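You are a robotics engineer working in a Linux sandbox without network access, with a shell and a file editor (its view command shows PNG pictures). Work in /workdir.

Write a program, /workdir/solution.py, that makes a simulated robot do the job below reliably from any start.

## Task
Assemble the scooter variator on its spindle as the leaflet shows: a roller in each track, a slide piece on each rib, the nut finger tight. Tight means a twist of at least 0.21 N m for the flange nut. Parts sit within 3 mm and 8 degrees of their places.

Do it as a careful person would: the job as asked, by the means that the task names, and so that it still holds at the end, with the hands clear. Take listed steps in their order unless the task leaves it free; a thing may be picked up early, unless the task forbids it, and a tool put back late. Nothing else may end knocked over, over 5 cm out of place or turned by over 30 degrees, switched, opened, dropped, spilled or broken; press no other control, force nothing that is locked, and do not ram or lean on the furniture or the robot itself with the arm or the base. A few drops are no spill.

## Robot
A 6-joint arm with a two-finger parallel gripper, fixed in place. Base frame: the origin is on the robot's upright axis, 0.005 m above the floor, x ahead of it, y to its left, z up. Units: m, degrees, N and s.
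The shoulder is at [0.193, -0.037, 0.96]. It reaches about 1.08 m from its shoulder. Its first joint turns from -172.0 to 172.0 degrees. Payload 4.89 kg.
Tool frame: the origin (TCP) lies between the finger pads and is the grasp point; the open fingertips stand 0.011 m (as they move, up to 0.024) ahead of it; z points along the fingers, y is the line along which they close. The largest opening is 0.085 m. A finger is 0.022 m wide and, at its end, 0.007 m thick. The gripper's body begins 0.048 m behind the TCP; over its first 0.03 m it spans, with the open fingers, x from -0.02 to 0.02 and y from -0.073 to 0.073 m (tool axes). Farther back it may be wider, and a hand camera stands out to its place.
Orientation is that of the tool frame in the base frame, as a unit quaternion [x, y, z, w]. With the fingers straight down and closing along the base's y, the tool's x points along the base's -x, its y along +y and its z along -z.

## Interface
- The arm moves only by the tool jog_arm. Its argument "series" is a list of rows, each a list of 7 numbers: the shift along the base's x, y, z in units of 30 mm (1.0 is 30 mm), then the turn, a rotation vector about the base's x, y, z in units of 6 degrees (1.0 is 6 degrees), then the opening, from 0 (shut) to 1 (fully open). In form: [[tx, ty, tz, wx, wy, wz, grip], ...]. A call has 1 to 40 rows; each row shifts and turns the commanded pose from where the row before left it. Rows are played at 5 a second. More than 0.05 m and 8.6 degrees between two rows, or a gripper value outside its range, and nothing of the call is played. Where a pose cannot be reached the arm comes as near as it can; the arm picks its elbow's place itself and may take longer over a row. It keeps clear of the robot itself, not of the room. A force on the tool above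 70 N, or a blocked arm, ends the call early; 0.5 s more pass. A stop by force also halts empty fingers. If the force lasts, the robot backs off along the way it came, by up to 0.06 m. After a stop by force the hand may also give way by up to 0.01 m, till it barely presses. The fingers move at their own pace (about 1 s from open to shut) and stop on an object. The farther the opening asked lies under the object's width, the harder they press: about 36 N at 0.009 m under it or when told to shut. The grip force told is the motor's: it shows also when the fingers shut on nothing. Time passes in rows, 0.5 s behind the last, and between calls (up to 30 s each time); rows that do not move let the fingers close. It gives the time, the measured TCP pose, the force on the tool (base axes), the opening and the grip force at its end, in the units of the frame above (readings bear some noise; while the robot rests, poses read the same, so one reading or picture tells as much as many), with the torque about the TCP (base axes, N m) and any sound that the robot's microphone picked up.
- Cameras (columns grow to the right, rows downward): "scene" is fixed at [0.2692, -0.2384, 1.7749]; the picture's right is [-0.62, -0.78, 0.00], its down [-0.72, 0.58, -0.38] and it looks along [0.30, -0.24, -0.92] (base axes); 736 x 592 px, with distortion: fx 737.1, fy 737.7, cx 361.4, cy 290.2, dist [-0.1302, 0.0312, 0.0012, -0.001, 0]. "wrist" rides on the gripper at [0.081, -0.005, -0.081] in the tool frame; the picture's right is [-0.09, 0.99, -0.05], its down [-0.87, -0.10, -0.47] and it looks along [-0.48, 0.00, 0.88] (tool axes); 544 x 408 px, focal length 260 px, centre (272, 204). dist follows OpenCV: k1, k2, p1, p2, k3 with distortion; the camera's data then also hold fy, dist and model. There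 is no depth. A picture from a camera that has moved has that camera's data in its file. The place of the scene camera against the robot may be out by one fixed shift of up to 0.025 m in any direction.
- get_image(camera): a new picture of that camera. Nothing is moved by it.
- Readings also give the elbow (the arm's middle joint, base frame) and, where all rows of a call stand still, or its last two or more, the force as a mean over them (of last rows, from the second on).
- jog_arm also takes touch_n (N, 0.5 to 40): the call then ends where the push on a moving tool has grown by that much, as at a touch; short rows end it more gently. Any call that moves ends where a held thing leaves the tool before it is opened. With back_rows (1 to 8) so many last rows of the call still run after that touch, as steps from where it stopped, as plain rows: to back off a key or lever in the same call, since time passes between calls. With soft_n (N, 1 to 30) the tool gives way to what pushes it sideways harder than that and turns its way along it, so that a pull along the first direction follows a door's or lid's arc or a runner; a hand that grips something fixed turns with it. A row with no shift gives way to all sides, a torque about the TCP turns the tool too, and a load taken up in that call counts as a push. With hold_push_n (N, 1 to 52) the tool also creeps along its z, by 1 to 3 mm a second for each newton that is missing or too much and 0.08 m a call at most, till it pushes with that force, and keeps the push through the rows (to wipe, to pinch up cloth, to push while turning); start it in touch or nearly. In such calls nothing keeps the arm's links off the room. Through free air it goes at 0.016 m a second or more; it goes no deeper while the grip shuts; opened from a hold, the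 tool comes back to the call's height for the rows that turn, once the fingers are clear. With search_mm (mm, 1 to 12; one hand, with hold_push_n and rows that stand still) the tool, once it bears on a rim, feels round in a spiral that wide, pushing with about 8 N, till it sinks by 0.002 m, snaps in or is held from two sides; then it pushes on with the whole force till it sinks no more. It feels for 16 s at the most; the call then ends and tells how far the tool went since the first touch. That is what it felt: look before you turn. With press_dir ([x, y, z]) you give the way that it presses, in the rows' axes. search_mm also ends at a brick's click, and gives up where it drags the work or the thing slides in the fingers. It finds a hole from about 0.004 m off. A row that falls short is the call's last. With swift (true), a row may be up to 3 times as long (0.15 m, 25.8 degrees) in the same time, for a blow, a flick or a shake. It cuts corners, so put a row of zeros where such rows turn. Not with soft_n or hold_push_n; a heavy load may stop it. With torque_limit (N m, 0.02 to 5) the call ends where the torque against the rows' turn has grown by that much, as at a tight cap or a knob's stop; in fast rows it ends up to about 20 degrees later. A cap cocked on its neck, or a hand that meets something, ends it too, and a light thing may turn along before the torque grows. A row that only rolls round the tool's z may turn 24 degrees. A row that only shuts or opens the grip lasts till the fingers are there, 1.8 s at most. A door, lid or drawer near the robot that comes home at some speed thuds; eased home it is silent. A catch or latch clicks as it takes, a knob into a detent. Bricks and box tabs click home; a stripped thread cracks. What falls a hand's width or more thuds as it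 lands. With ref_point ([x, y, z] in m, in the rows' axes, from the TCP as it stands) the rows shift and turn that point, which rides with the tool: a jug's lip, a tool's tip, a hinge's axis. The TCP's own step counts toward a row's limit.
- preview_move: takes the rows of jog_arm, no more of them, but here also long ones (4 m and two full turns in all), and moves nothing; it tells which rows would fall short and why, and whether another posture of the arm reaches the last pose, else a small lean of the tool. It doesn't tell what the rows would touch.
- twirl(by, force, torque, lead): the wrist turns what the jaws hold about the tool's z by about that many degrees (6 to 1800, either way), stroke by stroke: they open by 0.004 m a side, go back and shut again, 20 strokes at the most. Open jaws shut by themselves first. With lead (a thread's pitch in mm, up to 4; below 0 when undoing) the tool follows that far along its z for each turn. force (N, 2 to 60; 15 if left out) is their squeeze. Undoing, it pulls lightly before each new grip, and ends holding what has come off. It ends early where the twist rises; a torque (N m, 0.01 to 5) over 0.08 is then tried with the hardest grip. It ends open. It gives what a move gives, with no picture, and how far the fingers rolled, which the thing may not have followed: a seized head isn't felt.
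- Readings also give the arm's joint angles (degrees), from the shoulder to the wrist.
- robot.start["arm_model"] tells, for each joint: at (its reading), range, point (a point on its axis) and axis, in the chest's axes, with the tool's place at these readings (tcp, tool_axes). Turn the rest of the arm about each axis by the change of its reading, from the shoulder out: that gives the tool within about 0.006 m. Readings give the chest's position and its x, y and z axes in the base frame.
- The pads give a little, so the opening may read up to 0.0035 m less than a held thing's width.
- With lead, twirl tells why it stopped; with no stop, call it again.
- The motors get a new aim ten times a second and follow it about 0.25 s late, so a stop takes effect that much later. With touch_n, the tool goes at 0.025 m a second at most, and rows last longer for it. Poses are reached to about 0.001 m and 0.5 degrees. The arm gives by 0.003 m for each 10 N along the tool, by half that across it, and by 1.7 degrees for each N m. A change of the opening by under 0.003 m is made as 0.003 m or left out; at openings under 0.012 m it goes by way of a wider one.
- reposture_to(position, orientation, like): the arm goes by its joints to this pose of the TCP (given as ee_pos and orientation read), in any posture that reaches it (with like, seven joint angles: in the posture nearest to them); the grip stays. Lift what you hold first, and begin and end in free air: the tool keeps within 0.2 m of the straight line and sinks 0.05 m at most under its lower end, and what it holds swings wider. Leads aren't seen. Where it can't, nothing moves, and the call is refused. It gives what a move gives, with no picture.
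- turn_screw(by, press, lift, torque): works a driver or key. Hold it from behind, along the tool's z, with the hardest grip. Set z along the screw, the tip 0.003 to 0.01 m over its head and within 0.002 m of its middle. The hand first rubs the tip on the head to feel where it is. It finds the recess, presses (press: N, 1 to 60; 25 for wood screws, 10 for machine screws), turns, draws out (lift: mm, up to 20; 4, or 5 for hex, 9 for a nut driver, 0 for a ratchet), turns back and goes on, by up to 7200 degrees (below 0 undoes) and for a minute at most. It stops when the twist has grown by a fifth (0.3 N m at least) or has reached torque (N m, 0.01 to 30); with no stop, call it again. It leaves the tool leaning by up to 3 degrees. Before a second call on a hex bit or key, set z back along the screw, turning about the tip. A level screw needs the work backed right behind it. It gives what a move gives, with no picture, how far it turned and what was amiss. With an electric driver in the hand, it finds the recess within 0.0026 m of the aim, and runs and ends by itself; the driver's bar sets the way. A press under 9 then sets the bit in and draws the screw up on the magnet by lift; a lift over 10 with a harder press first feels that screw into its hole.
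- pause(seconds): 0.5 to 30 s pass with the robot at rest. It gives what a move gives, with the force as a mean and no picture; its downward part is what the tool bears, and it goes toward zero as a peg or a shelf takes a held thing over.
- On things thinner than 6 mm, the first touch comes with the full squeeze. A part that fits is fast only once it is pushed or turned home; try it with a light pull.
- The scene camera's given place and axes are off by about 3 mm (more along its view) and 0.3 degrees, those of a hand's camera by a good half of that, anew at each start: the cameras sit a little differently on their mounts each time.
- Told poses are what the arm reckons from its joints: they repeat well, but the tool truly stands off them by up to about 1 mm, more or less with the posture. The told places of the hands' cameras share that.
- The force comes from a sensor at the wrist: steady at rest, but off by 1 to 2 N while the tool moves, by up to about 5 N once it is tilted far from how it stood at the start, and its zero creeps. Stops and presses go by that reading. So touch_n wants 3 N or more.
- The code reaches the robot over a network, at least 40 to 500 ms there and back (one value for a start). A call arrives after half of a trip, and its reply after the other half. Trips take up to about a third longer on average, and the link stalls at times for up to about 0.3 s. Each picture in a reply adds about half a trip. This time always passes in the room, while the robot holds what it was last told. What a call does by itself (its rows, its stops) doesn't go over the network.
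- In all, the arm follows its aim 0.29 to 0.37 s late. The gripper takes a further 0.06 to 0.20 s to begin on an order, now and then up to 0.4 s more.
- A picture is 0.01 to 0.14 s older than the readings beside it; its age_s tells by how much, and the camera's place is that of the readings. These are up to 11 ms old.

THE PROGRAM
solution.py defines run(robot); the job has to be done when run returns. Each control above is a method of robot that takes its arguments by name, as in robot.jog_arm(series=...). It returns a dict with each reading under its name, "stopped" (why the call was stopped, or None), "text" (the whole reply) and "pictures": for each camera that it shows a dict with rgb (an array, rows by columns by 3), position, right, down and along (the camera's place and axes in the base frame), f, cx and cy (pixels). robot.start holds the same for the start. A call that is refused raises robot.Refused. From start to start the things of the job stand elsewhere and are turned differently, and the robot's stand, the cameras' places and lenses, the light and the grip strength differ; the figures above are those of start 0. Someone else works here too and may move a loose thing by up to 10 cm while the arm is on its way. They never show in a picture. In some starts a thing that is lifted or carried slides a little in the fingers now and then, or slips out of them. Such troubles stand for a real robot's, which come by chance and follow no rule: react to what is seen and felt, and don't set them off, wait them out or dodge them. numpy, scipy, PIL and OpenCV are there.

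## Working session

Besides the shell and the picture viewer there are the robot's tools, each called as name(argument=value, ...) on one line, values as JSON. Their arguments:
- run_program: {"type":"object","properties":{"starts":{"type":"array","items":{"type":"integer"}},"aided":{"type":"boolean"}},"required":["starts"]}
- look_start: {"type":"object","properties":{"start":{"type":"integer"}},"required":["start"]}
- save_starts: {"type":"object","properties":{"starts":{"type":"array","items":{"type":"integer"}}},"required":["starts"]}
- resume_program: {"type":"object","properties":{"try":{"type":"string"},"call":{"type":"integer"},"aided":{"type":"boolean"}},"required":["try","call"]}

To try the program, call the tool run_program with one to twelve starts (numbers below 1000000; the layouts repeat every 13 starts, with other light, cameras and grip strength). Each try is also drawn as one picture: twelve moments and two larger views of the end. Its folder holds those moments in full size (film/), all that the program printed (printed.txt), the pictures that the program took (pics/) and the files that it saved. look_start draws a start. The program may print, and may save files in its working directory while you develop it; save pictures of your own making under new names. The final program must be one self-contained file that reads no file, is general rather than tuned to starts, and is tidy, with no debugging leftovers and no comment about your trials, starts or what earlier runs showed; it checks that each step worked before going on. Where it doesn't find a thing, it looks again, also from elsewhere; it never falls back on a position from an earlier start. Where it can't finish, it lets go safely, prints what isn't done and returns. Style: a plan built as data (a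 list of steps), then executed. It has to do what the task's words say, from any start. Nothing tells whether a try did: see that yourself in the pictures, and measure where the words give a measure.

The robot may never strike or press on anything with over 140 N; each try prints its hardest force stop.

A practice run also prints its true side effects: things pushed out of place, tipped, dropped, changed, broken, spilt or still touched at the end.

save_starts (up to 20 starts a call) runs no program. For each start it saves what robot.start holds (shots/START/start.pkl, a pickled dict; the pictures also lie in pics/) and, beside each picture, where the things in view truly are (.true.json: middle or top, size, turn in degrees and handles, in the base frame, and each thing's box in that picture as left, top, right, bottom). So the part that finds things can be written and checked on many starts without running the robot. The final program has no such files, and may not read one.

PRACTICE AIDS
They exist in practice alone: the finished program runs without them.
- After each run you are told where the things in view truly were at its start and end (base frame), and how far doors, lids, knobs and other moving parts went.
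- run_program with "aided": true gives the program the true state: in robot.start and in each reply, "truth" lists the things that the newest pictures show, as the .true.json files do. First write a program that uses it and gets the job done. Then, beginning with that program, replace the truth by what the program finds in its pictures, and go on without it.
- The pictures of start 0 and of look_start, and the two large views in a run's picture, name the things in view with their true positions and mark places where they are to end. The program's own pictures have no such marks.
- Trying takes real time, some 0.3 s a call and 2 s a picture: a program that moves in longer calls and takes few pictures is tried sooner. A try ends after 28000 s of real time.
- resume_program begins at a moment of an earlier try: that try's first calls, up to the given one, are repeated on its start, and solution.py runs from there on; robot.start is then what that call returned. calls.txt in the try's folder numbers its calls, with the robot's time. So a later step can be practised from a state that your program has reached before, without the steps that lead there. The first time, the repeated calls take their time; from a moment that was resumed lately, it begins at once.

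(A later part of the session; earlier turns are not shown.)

```bash
cd /workdir && ls && wc -l src/*.py && cat build.sh && cat src/a_geom.py src/b_shapes.py
```

```text
build.sh
dev
pics
runs
shots
solution.py
src
start0
v
  146 src/a_geom.py
  226 src/b_shapes.py
  263 src/c_vision.py
  129 src/d_arm.py
  197 src/e_bench.py
   97 src/f_grips.py
  250 src/g_hand.py
  283 src/h_job.py
 1591 total
#!/bin/bash
cd /workdir
if [ "$1" = final ]; then cat src/*.py | grep -v '#DBG' > solution.py; else cat src/*.py dev/tail_common.py "$@" > solution.py; fi
python -c "import solution" && wc -l solution.py
"""Assembles the scooter variator on its spindle, in the leaflet's order.

Lengths are millimetres and angles degrees, in the robot's base frame. Each part has an
edge model at nominal size; poses, the common scale, all heights and the hand camera's
mounting error are measured anew by fitting those models to pictures.
"""
import itertools
from collections import Counter
from dataclasses import dataclass, field

import cv2
import numpy as np
from scipy.spatial.transform import Rotation

EX, EY, UP = np.eye(3)


class Failed(Exception):
    """A step cannot be finished."""


# ------------------------------------------------------------------ geometry

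def unit(v):
    return v / np.maximum(np.linalg.norm(v, axis=-1, keepdims=True), 1e-9)


def wrap(angle, period=360.0):
    return (angle + period / 2) % period - period / 2


def heading(angle):
    return np.array([np.cos(np.radians(angle)), np.sin(np.radians(angle)), 0.0])


COMPASS = np.array([heading(a) for a in np.arange(7.5, 360, 15)])


def bearing(v):
    return float(np.degrees(np.arctan2(v[1], v[0])))


def apart(a, b):
    """Horizontal distance."""
    return float(np.hypot(a[0] - b[0], a[1] - b[1]))


def angle_between(a, b):
    return float(np.degrees(np.arctan2(np.linalg.norm(np.cross(a, b)), a @ b)))


def turn(rotvec):
    return cv2.Rodrigues(np.radians(np.asarray(rotvec, float)))[0]


def rotvec_of(matrix):
    return Rotation.from_matrix(matrix).as_rotvec(degrees=True)


def swing(a, b):
    """The shortest rotation that takes direction a to direction b."""
    return turn(unit(np.cross(a, b)) * angle_between(a, b))


def downward(yaw):
    """Tool axes with the fingers down and the hand camera looking toward the bearing yaw."""
    return turn(UP * yaw) @ np.diag([-1.0, 1.0, -1.0])


def lean_and_yaw(axes):
    """Splits tool axes so that axes = turn(lean) @ downward(yaw)."""
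    lean = swing(-UP, axes[:, 2])
    return rotvec_of(lean), bearing(-lean.T @ axes[:, 0])


class Pose:
    def __init__(self, p, axes=None):
        self.p = np.array(p, float)
        self.axes = np.eye(3) if axes is None else axes

    def __matmul__(self, other):
        return Pose(self.to_world(other.p), self.axes @ other.axes)

    def inverse(self):
        return Pose(-self.p @ self.axes, self.axes.T)

    def to_world(self, points):
        return np.asarray(points) @ self.axes.T + self.p

    def to_local(self, points):
        return (points - self.p) @ self.axes

    def shifted(self, by):
        return Pose(self.p + by, self.axes)

    @property
    def yaw(self):
        return bearing(self.axes[:, 0])

    @property
    def tilt(self):
        return angle_between(self.axes[:, 2], UP)


@dataclass
class Solid:
    """A prism with a rounded rectangular section, standing on its pose's origin."""
    pose: Pose
    height: float
    radius: float = 0.0
    half: tuple = (0.0, 0.0)

    def placed(self, pose, scale):
        return Solid(pose @ Pose(self.pose.p * scale, self.pose.axes), self.height * scale,
                     self.radius * scale, (self.half[0] * scale, self.half[1] * scale))

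    def rims(self):
        """Points round its lower and upper rim."""
        section = COMPASS * self.radius + np.sign(COMPASS) * [*self.half, 0]
        return self.pose.to_world(np.vstack([section, section + UP * self.height]))

    def distance(self, points):
        """Signed distance of points from the solid."""
        def outside(a, b):
            return np.hypot(np.maximum(a, 0), np.maximum(b, 0)) + np.minimum(np.maximum(a, b), 0)

        q = self.pose.to_local(points)
        section = outside(abs(q[..., 0]) - self.half[0], abs(q[..., 1]) - self.half[1])
        return outside(section - self.radius, abs(q[..., 2] - self.height / 2) - self.height / 2)


def cylinder(radius, low, high, at=(0, 0)):
    return Solid(Pose([at[0], at[1], low]), high - low, radius)


def clearance(points, solids, enough=30.0):
    """The least distance between the points and the solids, capped at enough."""
    centre = points.mean(0)
    spread = np.linalg.norm(points - centre, axis=1).max()
    least = enough
    for solid in solids:
        if solid.distance(centre) - spread < least:
            least = min(least, solid.distance(points).min())
    return float(least)


# ------------------------------------------------------------------ models of the parts
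# An edge sample is a row: point, tangent, the normals of its two faces, kind, weight and
# its lighter side as seen from above (1 left, -1 right, 0 either).

SHARP, OUTLINE = 0, 1


def line(a, b, first=UP, second=UP, kind=SHARP, weight=1.0, step=1.6, light=0):
    a, b = np.array(a, float), np.array(b, float)
    count = max(2, int(np.linalg.norm(b - a) / step))
    points = a + (b - a) * np.linspace(0, 1, count + 2)[1:-1, None]
    return np.c_[points, np.tile([*unit(b - a), *first, *second, kind, weight, light], (count, 1))]


def strip(a, b, half, step):
    """Both edges of a narrow, light top face that runs along x."""
    return np.vstack([line(a + EY * half * side, b + EY * half * side, step=step, light=-side)
                      for side in (-1, 1)])


def circle(radius, z, face=UP, side=0, kind=SHARP, weight=1.0, count=24, arc=(0, 360), at=(0, 0), light=0):
    """A level circle between a flat face and a wall that faces out (side 1) or in (-1)."""
    out = np.array([heading(a) for a in np.linspace(*arc, 2 * count + 1)[1::2]])
    flat = np.tile(face, (count, 1))
    return np.c_[out * radius + [*at, z], np.cross(UP, out), flat, out * side if side else flat,
                 np.tile([kind, weight, light], (count, 1))]


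def around(count, edges, start=0.0):
    """The edges repeated evenly about the z axis."""
    edges = np.vstack(edges)
    return np.vstack([np.c_[(edges[:, :12].reshape(-1, 3) @ turn(UP * a).T).reshape(-1, 12),
                            edges[:, 12:]] for a in start + np.arange(count) * 360 / count])


def barrel(radius, low, high, weight=1.0, step=2.0):
    """The outline of an upright cylinder's wall."""
    return around(40, [line([radius, 0, low], [radius, 0, high], heading(-4.5), heading(4.5),
                            OUTLINE, weight, step)])


def box(half):
    edges = []
    for i, j, k in ((0, 1, 2), (1, 2, 0), (2, 0, 1)):
        for a, b in itertools.product((-1, 1), repeat=2):
            first, second, along = a * np.eye(3)[i], b * np.eye(3)[j], np.eye(3)[k]
            edges.append(line((first + second - along) * half, (first + second + along) * half,
                              first, second))
    return np.vstack(edges)


def block(half, low, high, at=(0, 0), yaw=0.0):
    return Solid(Pose([at[0], at[1], low], turn(UP * yaw)), high - low, 0, half)


STANDING, LYING, SIDEWAYS, INVERTED = np.eye(3), turn(EX * 90), turn(EY * 90), turn(EX * 180)


@dataclass(eq=False)
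class Kind:
    """A kind of part. Its z axis is its axis of symmetry, upright when it stands."""
    name: str
    edges: np.ndarray
    solids: list              # the last one is what the pads take hold of
    bite: float = 0.0         # how far the fingertips go down over it
    rests: tuple = ((STANDING, 0),)   # ways to lie, each with the turn after which it looks the same
    rings: tuple = ()         # radius and height over the bench of the circles that give it away
    colour: tuple = None      # mix of red, green and blue in which it alone stands out

    def __post_init__(self):
        self.edges = np.vstack(self.edges)
        points = self.edges[:, :3]
        self.radius = np.hypot(points[:, 0], points[:, 1]).max()
        self.large = bool(self.radius > 20)       # small parts may lie on it
        self.low = min(s.pose.p[2] for s in self.solids)
        self.high = max(s.pose.p[2] + s.height for s in self.solids)


BASE_HALF, BASE_TOP, BOLT_AT, DISC_TOP, SPINDLE_TOP = 62.0, 5.6, 52.3, 38.0, 95.8
TRACK_FLOOR, RIB_TOP, RIB_INNER, RIB_OUTER = 11.0, 38.0, 34.0, 42.5
ROLLER_RADIUS, ROLLER_HALF = 7.55, 6.2
SLIDER_HALF, SLOT_HALF, SLOT_TOP = np.array([5.75, 4.8, 8.1]), 1.65, 1.3
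NOTCH_INNER, NOTCH_HALF = 30.0, 5.25
ROLLER_AT, SLIDER_AT, TRACK_WALL = 22.8, 36.3, 21.6
GREEN = (-1.6, 1.4, 0.2)

BASE = Kind("spindle base", [
    circle(45.9, 28.6, count=72), circle(4.65, SPINDLE_TOP, count=16), barrel(5.7, 42, 80, step=4),
    around(4, [line([BASE_HALF, -55, BASE_TOP], [BASE_HALF, 55, BASE_TOP], weight=0.6, step=6),
               circle(5.0, 10.5, count=10, at=(BOLT_AT, BOLT_AT))])],
    [block((BASE_HALF, BASE_HALF), 0, BASE_TOP), cylinder(46, 0, 29),
     cylinder(36, 0, 33), cylinder(20, 0, DISC_TOP), cylinder(6, 0, SPINDLE_TOP),
     *(cylinder(6.5, 0, 10.5, (a * BOLT_AT, b * BOLT_AT)) for a in (-1, 1) for b in (-1, 1))])
BOARD = Kind("parts board", [
    around(2, [line([80, -100, 10], [80, 100, 10], step=6), line([-80, 100, 10], [80, 100, 10], step=6)])],
    [block((80, 100), 0, 10), block((21, 4), 0, 20, (55, -69))])
BUSH = Kind("drive bush", [
    circle(9.5, 33.1, side=1, count=32), circle(6.35, 32.9), barrel(9.6, 0, 33, 0.5, 4),
    circle(9.5, 0, -UP, 1, weight=0.3), circle(6.35, 0.2, -UP)],
    [cylinder(9.6, 0, 33.2)], bite=18, rests=((STANDING, 0), (LYING, 180)),
    rings=((9.5, 33), (6.35, 33)))
PULLEY = Kind("sliding pulley", [
    circle(46.2, 26.5, count=60), circle(43.3, 26.5, count=48, weight=0.6),
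    circle(12.4, 32.1), circle(9.7, 32.1),
    around(6, [line([26, y, 16.8], [39, y, 24.2], weight=0.7, step=3)
               for y in (-8.5, -6.8, 6.8, 8.5)], start=30),
    around(3, [line([RIB_INNER, y, 37.8], [RIB_OUTER, y, 37.8]) for y in (-1.3, 1.3)]
           + [line([x, y, low], [x, y, 37.8], EX * out, EY * np.sign(y), OUTLINE, step=2.5)
              for x, low, out in ((RIB_INNER, 18, -1), (RIB_OUTER, 26, 1)) for y in (-1.3, 1.3)])],
    [cylinder(46, 0, 26.5), *(block((4.3, 1.3), 0, RIB_TOP, heading(a) * 38.2, a) for a in (0, 120, 240)),
     cylinder(12.5, 16, 32.1)], bite=13, rests=((STANDING, 120),),
    rings=((46.2, 26.5), (12.4, 32), (9.7, 32)))
ROLLER = Kind("roller", [
    circle(ROLLER_RADIUS - 0.2, ROLLER_HALF - 0.1, UP, 1, OUTLINE),
    circle(ROLLER_RADIUS - 0.2, 0.1 - ROLLER_HALF, -UP, 1, OUTLINE),
    barrel(ROLLER_RADIUS, -ROLLER_HALF, ROLLER_HALF, step=1.3)],
    [cylinder(ROLLER_RADIUS, -ROLLER_HALF, ROLLER_HALF)], bite=9,
    rests=((LYING, 180), (STANDING, 0)), colour=GREEN)
PLATE = Kind("ramp plate", [
    circle(12.0, 13.2), circle(6.25, 13.2, count=16),
    around(3, [circle(41.9, 3.2, count=20, arc=(9, 111)),
               line([NOTCH_INNER, -NOTCH_HALF, 3.2], [NOTCH_INNER, NOTCH_HALF, 3.2]),
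               *(line([NOTCH_INNER, y, 3.2], [41.5, y, 3.2]) for y in (-NOTCH_HALF, NOTCH_HALF))])],
    [cylinder(42, 0, 3.2), cylinder(12, 3.2, 13.3)], bite=8.2, rests=((STANDING, 120),),
    rings=((41.9, 3.2), (12, 13.2), (6.25, 13.2)))
SLIDER = Kind("slide piece", [box(SLIDER_HALF)],
              [block(SLIDER_HALF[:2], -SLIDER_HALF[2], SLIDER_HALF[2])], bite=6.5,
              rests=((STANDING, 180), (LYING, 180), (SIDEWAYS, 180)))
WASHER = Kind("thrust washer", [
    circle(12.4, 1.5, UP, 1, OUTLINE, count=40), circle(12.4, -1.5, -UP, 1, OUTLINE, count=40),
    circle(6.4, 1.5, UP, -1, OUTLINE), circle(6.4, -1.5, -UP, -1, OUTLINE)],
    [cylinder(12.5, -1.5, 1.5)], bite=2.8, rings=((12.4, 4), (6.4, 4)))
NUT = Kind("flange nut", [
    circle(11.95, 1.9, side=1, count=32, weight=0.7), circle(6.1, 12.6),
    around(6, [line([9.0, -5.2, 12.6], [9.0, 5.2, 12.6], UP, EX, step=2)]),
    circle(11.95, 0, -UP, count=32), circle(6.4, 0, -UP)],
    [cylinder(12, 0, 2.2), cylinder(9.2, 2.2, 12.6)], bite=8.4,
    rests=((STANDING, 60), (INVERTED, 60), (turn(EY * 105), 360)),
    rings=((6.1, 12.6), (9.4, 12.6), (12, 2)))


@dataclass(eq=False)
class Part:
    kind: Kind
    pose: Pose
    scale: float
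    quality: float = 0.0      # share of the model's visible edges found in the pictures

    def at(self, pose):
        return Part(self.kind, pose, self.scale)

    def solids(self):
        return [s.placed(self.pose, self.scale) for s in self.kind.solids]

    def centre(self):
        return self.pose.to_world(UP * (self.kind.low + self.kind.high) / 2 * self.scale)

    def hull(self):
        return np.vstack([solid.rims() for solid in self.solids()])

    def foot(self):
        return self.hull()[:, 2].min()

    def turned(self, rotation):
        """The same part, turned about its centre."""
        centre = self.centre()
        return self.at(Pose(centre + rotation @ (self.pose.p - centre), rotation @ self.pose.axes))

    def resting(self, spot):
        """The same part, shifted so that it rests on the spot."""
        return self.at(self.pose.shifted(spot - [*self.centre()[:2], self.foot()]))

    def upmost(self):
        """The direction in the part that would be straight up if it lay on a level surface."""
        axes = self.pose.axes
        if self.kind is not SLIDER and abs(axes[2, 2]) < 0.7:
            return unit(UP - axes[:, 2] * axes[2, 2])
        index = abs(axes[2]).argmax() if self.kind is SLIDER else 2
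        return axes[:, index] * np.sign(axes[2, index])

    def levelled(self):
        return self.turned(swing(self.upmost(), UP))


def ways_to_lie(kind, scale, spot):
    """The part on the spot, on each of its faces and turned every way."""
    return [Part(kind, Pose(spot, turn(UP * yaw) @ rest), scale).resting(spot)
            for rest, period in kind.rests for yaw in range(0, max(period, 1), 5 if kind.large else 20)]


# ------------------------------------------------------------------ model of the hand

FULL_OPENING, PAD_HALF, PAD_THICK = 85.0, 11.0, 7.5


def tip_reach(opening):
    """How far the fingertips stand ahead of the TCP; the fingers swing on parallel links."""
    return float(np.sqrt(57.5 ** 2 - (opening / 2 - 5.5) ** 2)) - 33.3


def finger_sections(opening):
    """One finger from its tip back, as (z, half width in x, inner y, outer y)."""
    tip, y = tip_reach(opening), opening / 2
    return [(tip, PAD_HALF, y, y + PAD_THICK), (tip - 20, PAD_HALF, y, y + PAD_THICK + 1),
            (tip - 36, PAD_HALF, y, y + 13), (tip - 39, 19.5, y, y + 16),
            (tip - 47, 19.5, y, y + 32), (-62, 19.5, 0, max(63, y + 32)), (-80, 19.5, 0, 68)]


def finger_points(opening):
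    """Points on both fingers and their links, in the tool frame."""
    sections = np.array(finger_sections(opening))
    levels = np.vstack([np.linspace(a, b, 3, endpoint=False) for a, b in zip(sections, sections[1:])])
    return np.array([[x * half, side * y, z] for z, half, inner, outer in levels
                     for x in (-1, -0.5, 0, 0.5, 1) for y in (inner, outer) for side in (-1, 1)])


def body_points():
    """Points on the hand's body, its camera and the arm's last link, in the tool frame."""
    camera = itertools.product(range(58, 103, 11), range(-22, 23, 11), (-64, -104))
    plug = itertools.product((-62, -51), range(-18, 19, 12), (-82, -120))
    return np.vstack([*(COMPASS * 42 + UP * z for z in (-80, -105, -130, -180)), COMPASS * 50 - UP * 240,
                      list(camera), list(plug)])


BODY_POINTS = body_points()
```

```bash
cd /workdir && cat src/c_vision.py src/d_arm.py
```

```text
# ------------------------------------------------------------------ pictures and model fitting

CHANNELS = np.array([[0.33, 0.34, 0.33], [0.9, 0, -0.9], [-0.6, 1.2, -0.6]], np.float32)
FAINT_EDGE = 2.5              # grey levels per pixel


def sample(image, pixels, how=cv2.INTER_LINEAR):
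    """The image's values at a two-dimensional array of pixel positions."""
    return cv2.remap(image, np.ascontiguousarray(pixels, np.float32), None, how)


class View:
    """A picture with its camera. For the hand camera, mount is the camera's pose in the tool."""

    def __init__(self, picture, tool=None, mount=None, opening=FULL_OPENING):
        self.rgb = picture["rgb"]
        self.focal = np.array([picture["f"], picture.get("fy") or picture["f"]], float)
        self.middle = np.array([picture["cx"], picture["cy"]]) - 0.5
        self.distortion = picture.get("dist")
        self.told = camera_pose(picture)
        self.tool, self.mount = tool, mount
        self.free = np.zeros(self.rgb.shape[:2], np.uint8)
        self.free[3:-3, 3:-3] = 1
        if tool is not None:
            self._mask_fingers(opening)

    @property
    def camera(self):
        return self.told if self.tool is None else self.tool @ self.mount

    def _mask_fingers(self, opening):
        sections = finger_sections(opening)[:-1]
        for side, pair in itertools.product((-1, 1), zip(sections, sections[1:])):
            corners = [[x * (half + 1.5), side * y, z + 1.5] for z, half, inner, outer in pair
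                       for x in (-1, 1) for y in (inner - 1, outer + 2)]
            outline = self.project(self.tool.to_world(corners)).round().astype(np.int32)
            cv2.fillConvexPoly(self.free, cv2.convexHull(outline), 0)

    def project(self, points):
        q = self.camera.to_local(points)
        flat = np.clip(q[..., :2] / np.maximum(q[..., 2:], 1e-3), -4, 4)
        if self.distortion is not None:
            k1, k2, p1, p2, k3 = self.distortion
            x, y = flat[..., 0], flat[..., 1]
            r2 = x * x + y * y
            gain = 1 + r2 * (k1 + r2 * (k2 + r2 * k3))
            bent = np.stack([x * gain + 2 * p1 * x * y + p2 * (r2 + 2 * x * x),
                             y * gain + 2 * p2 * x * y + p1 * (r2 + 2 * y * y)], -1)
            flat = np.where(r2[..., None] < 2, bent, flat)
        return flat * self.focal + self.middle

    def shows(self, points):
        """Which points fall in the picture and beside the fingers."""
        return sample(self.free, self.project(np.atleast_2d(points))[None], cv2.INTER_NEAREST)[0] > 0

    def window(self, pixels, margin, colour):
        """Gradients (x, y) around the pixels, with the window's corner."""
        size = np.array(self.rgb.shape[1::-1])
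        low = np.clip(pixels.min(0) - margin, 0, size - 8).astype(int)
        high = np.clip(pixels.max(0) + margin, low + 8, size).astype(int)
        cut = np.s_[low[1]:high[1], low[0]:high[0]]
        mix = CHANNELS if colour is None else np.array([colour, [0] * 3, [0] * 3], np.float32)
        image = cv2.GaussianBlur(self.rgb[cut].astype(np.float32) @ mix.T, (0, 0), 0.7)
        free = self.free[cut][..., None]
        return cv2.Scharr(image, -1, 1, 0) / 32 * free, cv2.Scharr(image, -1, 0, 1) / 32 * free, low

    def colours(self, points):
        return sample(self.rgb, self.project(points)[None])[0].astype(float)


def camera_pose(picture):
    axes = np.array([picture["right"], picture["down"], picture["along"]], float).T
    return Pose(np.array(picture["position"]) * 1000, Rotation.from_matrix(axes).as_matrix())


def hidden(points, eye, solids):
    """Which points the solids hide from the eye."""
    steps = np.r_[np.arange(1.5, 30, 1.5), np.arange(30, 110, 4)]
    rays = points[:, None] + unit(eye - points)[:, None] * steps[:, None]
    middle = rays.mean(0)
    spread = np.linalg.norm(points - points.mean(0), axis=1).max()
    blocked = np.zeros(len(points), bool)
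    for solid in solids:
        if solid.distance(middle).min() <= spread:
            blocked |= solid.distance(rays).min(1) < -0.4
    return blocked


def visible_edges(part, view, screens=()):
    """Points, pixels, picture normals, weights and light sides of the edges that the view shows."""
    edges, eye = part.kind.edges, view.camera.p
    sight = unit(part.pose.to_local(eye) - edges[:, :3] * part.scale)
    first, second = (sight * edges[:, 6:9]).sum(1) > 0, (sight * edges[:, 9:12]).sum(1) > 0
    facing = np.where(edges[:, 12] == OUTLINE, first ^ second, first | second)
    edges, sight = edges[facing], sight[facing]
    points = part.pose.to_world(edges[:, :3] * part.scale)
    seen = view.shows(points)
    if seen.any():
        seen &= ~hidden(points, eye, part.solids()[1:] + list(screens))
    points, edges, sight = points[seen], edges[seen], sight[seen]
    pixels = view.project(points)
    along = unit(view.project(points + 0.1 * edges[:, 3:6] @ part.pose.axes.T) - pixels)
    weights = edges[:, 13] * np.linalg.norm(np.cross(sight, edges[:, 3:6]), axis=1)
    return points, pixels, np.c_[-along[:, 1], along[:, 0]], weights, edges[:, 14]


def edge_field(gx, gy):
    """Edge direction as a doubled-angle vector whose length saturates with contrast."""
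    xx, yy, xy = (gx * gx).sum(2), (gy * gy).sum(2), (gx * gy).sum(2)
    power = xx + yy + 1e-6
    return np.dstack([xx - yy, 2 * xy]) / (power + 2 * FAINT_EDGE * np.sqrt(power))[..., None]


def search(guesses, views, reach, step, screens=()):
    """Slides each guess sideways to where its edges match best; returns them best first."""
    grid = np.arange(-int(reach / step), int(reach / step) + 1) * step
    shifts = np.array([[x, y, 0] for x in grid for y in grid if np.hypot(x, y) <= reach + 0.1])
    scores, weight = np.zeros((len(guesses), len(shifts))), np.zeros(len(guesses))
    centre = guesses[0].centre()
    for view in views:
        offsets = view.project(centre + shifts) - view.project(centre)
        if not view.shows(centre + shifts).any():
            continue
        gx, gy, corner = view.window(view.project(guesses[0].hull()), abs(offsets).max() + 30,
                                     guesses[0].kind.colour)
        directions = cv2.GaussianBlur(edge_field(gx, gy), (0, 0), 0.7)
        for i, guess in enumerate(guesses):
            _, pixels, normals, weights, _ = visible_edges(guess, view, screens)
            if len(pixels):
                x, y = normals.T
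                wanted = np.c_[x * x - y * y, 2 * x * y] * weights[:, None]
                found = sample(directions, pixels - corner + offsets[:, None])
                scores[i] += found.reshape(len(shifts), -1) @ wanted.ravel()
                weight[i] += weights.sum()
    scores /= weight[:, None] + 5
    found = [Part(g.kind, g.pose.shifted(shifts[s.argmax()]), g.scale, s.max())
             for g, s in zip(guesses, scores)]
    return sorted(found, key=lambda part: -part.quality)


def match_edges(part, view, span, screens):
    """Looks across each model edge for the picture's edge.

    Returns the points, the pixels that each would move across its edge for a millimetre of
    shift, the offsets found (pixels), how sure each find is, and the samples' weights.
    """
    points, pixels, normals, weights, light = visible_edges(part, view, screens)
    if len(points) < 4:
        return np.zeros((0, 3)), np.zeros((0, 3)), np.zeros(0), np.zeros(0), np.zeros(0)
    gx, gy, corner = view.window(pixels, span + 6, part.kind.colour)
    steps = np.arange(-span - 0.5, span + 0.6, 0.5)
    probe = pixels[:, None] - corner + normals[:, None] * steps[:, None]
    gx, gy = sample(gx, probe, cv2.INTER_CUBIC), sample(gy, probe, cv2.INTER_CUBIC)
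    nx, ny = normals[:, 0, None, None], normals[:, 1, None, None]
    across, along = np.linalg.norm(gx * nx + gy * ny, axis=2), np.linalg.norm(gy * nx - gx * ny, axis=2)
    peak = np.zeros(across.shape, bool)
    peak[:, 1:-1] = (across[:, 1:-1] > across[:, :-2]) & (across[:, 1:-1] >= across[:, 2:])
    strength = np.maximum(across - along, 0) * peak * ((gx * nx + gy * ny)[..., 0] * light[:, None] <= 0)
    best = np.clip((np.sqrt(strength) * np.exp(-0.5 * (steps / span) ** 2)).argmax(1), 1, len(steps) - 2)
    rows = np.arange(len(points))
    before, at, after = (across[rows, best + k] for k in (-1, 0, 1))
    offsets = steps[best] + np.clip(0.25 * (after - before) / np.maximum(2 * at - before - after, 1e-6),
                                    -0.5, 0.5)
    sure = strength[rows, best] ** 2 / (strength[rows, best] ** 2 + FAINT_EDGE ** 2)
    slopes = np.stack([((view.project(points + 0.1 * e) - pixels) * normals).sum(1) * 10
                       for e in np.eye(3)], 1)
    return points, slopes, offsets, sure, weights


def rate(part, views, screens=()):
    """The share of the part's visible edges that the pictures confirm."""
    found, total = 0.0, 3.0
    for view in views:
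        _, _, offsets, sure, weights = match_edges(part, view, 1.5, screens)
        found += (weights * sure * np.exp(-0.5 * (offsets / 0.8) ** 2)).sum()
        total += weights.sum()
    return found / total


def fit(guess, views, screens=(), shift=(5, 5, 0.7), twist=(0.01, 0.01, 10), growth=1e-5,
        frame=np.eye(3), spans=(3, 2, 1.5, 1.5, 1), mount=None):
    """Refines a part's pose on its edges in several views.

    shift, twist (along frame's axes) and growth say how far the guess may be off. With mount,
    the hand camera's pose in the tool is refined too, in place.
    """
    part = guess.at(guess.pose)
    slack = np.r_[shift, np.radians(twist), growth, [] if mount is None else [3, 3, 0.001, .01, .01, .01]]
    gone = np.zeros(len(slack))
    for span in spans:
        matrix, vector = np.diag(slack ** -2.0), -gone / slack ** 2
        for view in views:
            points, slopes, offsets, sure, weights = match_edges(part, view, span, screens)
            arms = points - part.pose.p
            rows = np.c_[slopes @ frame, np.cross(arms, slopes) @ frame, (arms * slopes).sum(1)]
            if mount is not None:
                rows = np.c_[rows, -slopes @ view.tool.axes,
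                             -np.cross(points - view.camera.p, slopes) @ view.tool.axes]
            trusted = rows.T * (2 * weights * sure / (1 + (offsets / (0.45 * span)) ** 2))
            matrix += trusted @ rows
            vector += trusted @ offsets
        change = np.linalg.solve(matrix, vector)
        gone += change
        part.pose = Pose(part.pose.p + frame @ change[:3],
                         turn(np.degrees(frame @ change[3:6])) @ part.pose.axes)
        part.scale *= 1 + change[6]
        if mount is not None:
            mount.p = mount.p + change[7:10]
            mount.axes = turn(np.degrees(change[10:])) @ mount.axes
    part.quality = rate(part, views, screens)
    return part


def best_fit(guesses, views, reach, screens=(), keep=3, step=1.2, **slack):
    """Searches from all guesses, refines the most promising and returns the best."""
    found = search(guesses, views, reach, step, screens)[:keep]
    return max((fit(part, views, screens, **slack) for part in found), key=lambda part: part.quality)


def peaks(score, spacing, count):
    """Indices of the highest local maxima of a map, best first."""
    score, found = score.astype(np.float32), []
    for _ in range(count):
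        row, column = np.unravel_index(score.argmax(), score.shape)
        found.append((row, column))
        cv2.circle(score, (int(column), int(row)), int(spacing), float(score.min()), -1)
    return found


def ring_mean(image, inner, outer):
    """Each pixel's mean over the ring between two radii (pixels)."""
    span = np.arange(-int(outer), int(outer) + 1)
    radius = np.hypot(*np.meshgrid(span, span))
    kernel = ((radius >= inner) & (radius <= outer)).astype(np.float32)
    return cv2.filter2D(image.astype(np.float32), -1, kernel / kernel.sum())


def find_base(view, height):
    """The spindle base in the scene picture, with its y axis turned toward the leaflet."""
    eye, along, cell = view.camera.p, view.camera.axes[:, 2], 4.0
    span = np.arange(-600, 600, cell)
    ground = eye + along * (height - eye[2]) / along[2] + np.dstack(np.broadcast_arrays(*np.meshgrid(span, span), 0))
    rgb = np.log(sample(view.rgb, view.project(ground + UP * 30)) + 10.0)
    grey, blue = rgb.mean(2), rgb[..., 2] - rgb[..., 0]
    disc, rim = (10 / cell, 40 / cell), (49 / cell, 60 / cell)
    mottle = np.sqrt(np.maximum(ring_mean(grey ** 2, *disc) - ring_mean(grey, *disc) ** 2, 0))
    score = (ring_mean(grey, *disc) - np.maximum(ring_mean(grey, *rim), ring_mean(grey, 65 / cell, 95 / cell))
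             - mottle + ring_mean(blue, *rim) - ring_mean(blue, 90 / cell, 110 / cell))
    inside = sample(view.free, view.project(ground + UP * 30), cv2.INTER_NEAREST)
    score[ring_mean(inside, 0, 110 / cell) < 0.9] = score.min()
    base = max((best_fit([Part(BASE, Pose(ground[at], turn(UP * yaw)), scale)
                          for yaw in range(0, 90, 5) for scale in (0.94, 0.98, 1.02, 1.06)],
                         [view], 10, step=2, growth=0.03, shift=(5, 5, 0.01))
                for at in peaks(score, 60 / cell, 3)), key=lambda part: part.quality)

    def whiteness(pose):
        patch = pose.to_world([[x, y, 0] for x in range(-100, 200, 15) for y in range(200, 380, 15)])
        return np.mean(view.colours(patch).min(1) ** 2)

    base.pose = max((base.pose @ Pose([0, 0, 0], turn(UP * a)) for a in (0, 90, 180, 270)), key=whiteness)
    return base



# ------------------------------------------------------------------ the arm

ROW_SHIFT, ROW_TURN = 30.0, 6.0       # the units of a row
MAX_ROWS, MAX_ROLL = 40, 168.0


class Links:
    """What the arm can reach, from the joint model given at the start."""

    def __init__(self, start):
        model = start["arm_model"]
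        point, axis = np.array(model["point"]) * 1000, np.array(model["axis"])
        self.shoulder = point[0] + np.array(start["chest position"]) * 1000
        self.length = sum(np.linalg.norm(np.cross(point[b] - point[a], axis[1])) for a, b in ((1, 3), (3, 4)))
        self.aside = (point[6] - point[0]) @ axis[1]
        self.wrist = abs((point[6] - point[5]) @ axis[5])
        self.hand = (np.array(model["tcp"]) * 1000 - point[5]) @ axis[6]

    def facing(self, tool):
        """The first joint's angle."""
        centre = tool.p - self.hand * tool.axes[:, 2] - self.shoulder
        return bearing(centre) - np.degrees(np.arcsin(min(1, self.aside / np.hypot(*centre[:2]))))

    def roll(self, tool):
        """How far the last joint stands from the middle of its range."""
        return wrap(lean_and_yaw(tool.axes)[1] - self.facing(tool))

    def slack(self, tool):
        """How much farther the arm could stretch."""
        z, side = tool.axes[:, 2], heading(self.facing(tool) + 90)
        end = tool.p - self.hand * z - self.wrist * unit(np.cross(z, side)) - self.aside * side
        return self.length - np.linalg.norm(end - self.shoulder)

    def reaches(self, tool):
        return self.slack(tool) > 8 and abs(self.roll(tool)) < MAX_ROLL

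    def nearest(self, tool):
        """The pose, drawn toward the robot and turned until it is within reach."""
        while self.slack(tool) < 10 and apart(tool.p, self.shoulder) > 300:
            tool = tool.shifted(3 * heading(bearing(self.shoulder - tool.p)))
        roll = self.roll(tool)
        return Pose(tool.p, tool.axes @ turn(UP * (roll - np.clip(roll, -MAX_ROLL, MAX_ROLL))))


class Arm:
    """The arm with its gripper and its hand camera."""

    def __init__(self, robot):
        self.robot, self.links = robot, Links(robot.start)
        self.reading = robot.start
        self.axes = Rotation.from_quat(robot.start["orientation"]).as_matrix()
        self.asked_opening = FULL_OPENING
        self.told_mount = self.pose.inverse() @ camera_pose(robot.start["pictures"]["wrist"])
        self.mount = self.told_mount.shifted(0)

    @property
    def pose(self):
        return Pose(np.array(self.reading["ee_pos"]) * 1000, self.axes)

    @property
    def opening(self):
        return float(np.clip(self.reading["opening"] * 1000, 0, FULL_OPENING))

    def call(self, control, **arguments):
        """Runs one of the robot's controls; returns why it stopped early, if it did."""
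        self.reading = getattr(self.robot, control)(**arguments)
        told = Rotation.from_quat(self.reading["orientation"]).as_matrix()
        if np.linalg.norm(rotvec_of(told @ self.axes.T)) > 0.4:
            self.axes = told
        return self.reading["stopped"]

    def _row(self, shift=(0, 0, 0), rotvec=(0, 0, 0)):
        return [*(float(s / ROW_SHIFT) for s in shift), *(float(r / ROW_TURN) for r in rotvec),
                float(np.clip(self.asked_opening / FULL_OPENING, 0, 1))]

    def way(self, start, goal, pace):
        """Poses a row apart along a straight line, with the hand turning the way that its last joint allows."""
        (lean, yaw), (end_lean, _) = lean_and_yaw(start.axes), lean_and_yaw(goal.axes)
        links = self.links
        spin = wrap(links.facing(goal) - links.facing(start)) + links.roll(goal) - links.roll(start)
        count = 1 + int(max(np.linalg.norm(goal.p - start.p) / pace,
                            (abs(spin) + np.linalg.norm(end_lean - lean)) / 8.4))
        poses = [Pose(start.p + (goal.p - start.p) * t,
                      turn(lean + (end_lean - lean) * t) @ downward(yaw + spin * t))
                 for t in np.linspace(0, 1, count + 1)]
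        poses[1:-1] = [pose if links.slack(pose) > 4 else links.nearest(pose) for pose in poses[1:-1]]
        return poses

    def move(self, *goals, opening=None, pace=40.0, rest=0, **limits):
        """Moves through the goals at pace millimetres a row; returns why it stopped early."""
        if opening is not None:
            self.asked_opening = opening
        ways = [self.way(a, b, pace) for a, b in zip((self.pose, *goals), goals)]
        rows = [self._row(b.p - a.p, rotvec_of(b.axes @ a.axes.T)) for way in ways for a, b in zip(way, way[1:])]
        rows += [self._row()] * rest
        for first in range(0, len(rows), MAX_ROWS):
            stopped = self.call("jog_arm", series=rows[first:first + MAX_ROWS], **limits)
            if stopped:
                return stopped
        return None

    def feel(self, goal, force=4.0, pace=3.0):
        """Moves toward the goal until the hand or its load touches; returns the way left."""
        direction = unit(goal.p - self.pose.p)
        self.move(goal, pace=pace, touch_n=force)
        return float((goal.p - self.pose.p) @ direction)

    def settle(self, goal, within=0.2):
        """Brings the TCP exactly over the goal. The joints stick on tiny steps, so it hops."""
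        for _ in range(5):
            if apart(self.pose.p, goal.p) < within:
                break
            self.move(goal.shifted(UP * 4), goal, pace=2.5)

    def grip(self, opening):
        self.move(opening=opening, rest=2)
        return self.opening

    def squeeze(self):
        """Shuts the fingers on what lies between them; returns its width."""
        return self.grip(0)

    def look(self):
        picture = self.robot.get_image(camera="wrist")["pictures"]["wrist"]
        seen_from = camera_pose(picture) @ self.told_mount.inverse()
        tool = Pose(0.7 * self.pose.p + 0.3 * seen_from.p, seen_from.axes)
        return View(picture, tool, self.mount, self.opening)
```

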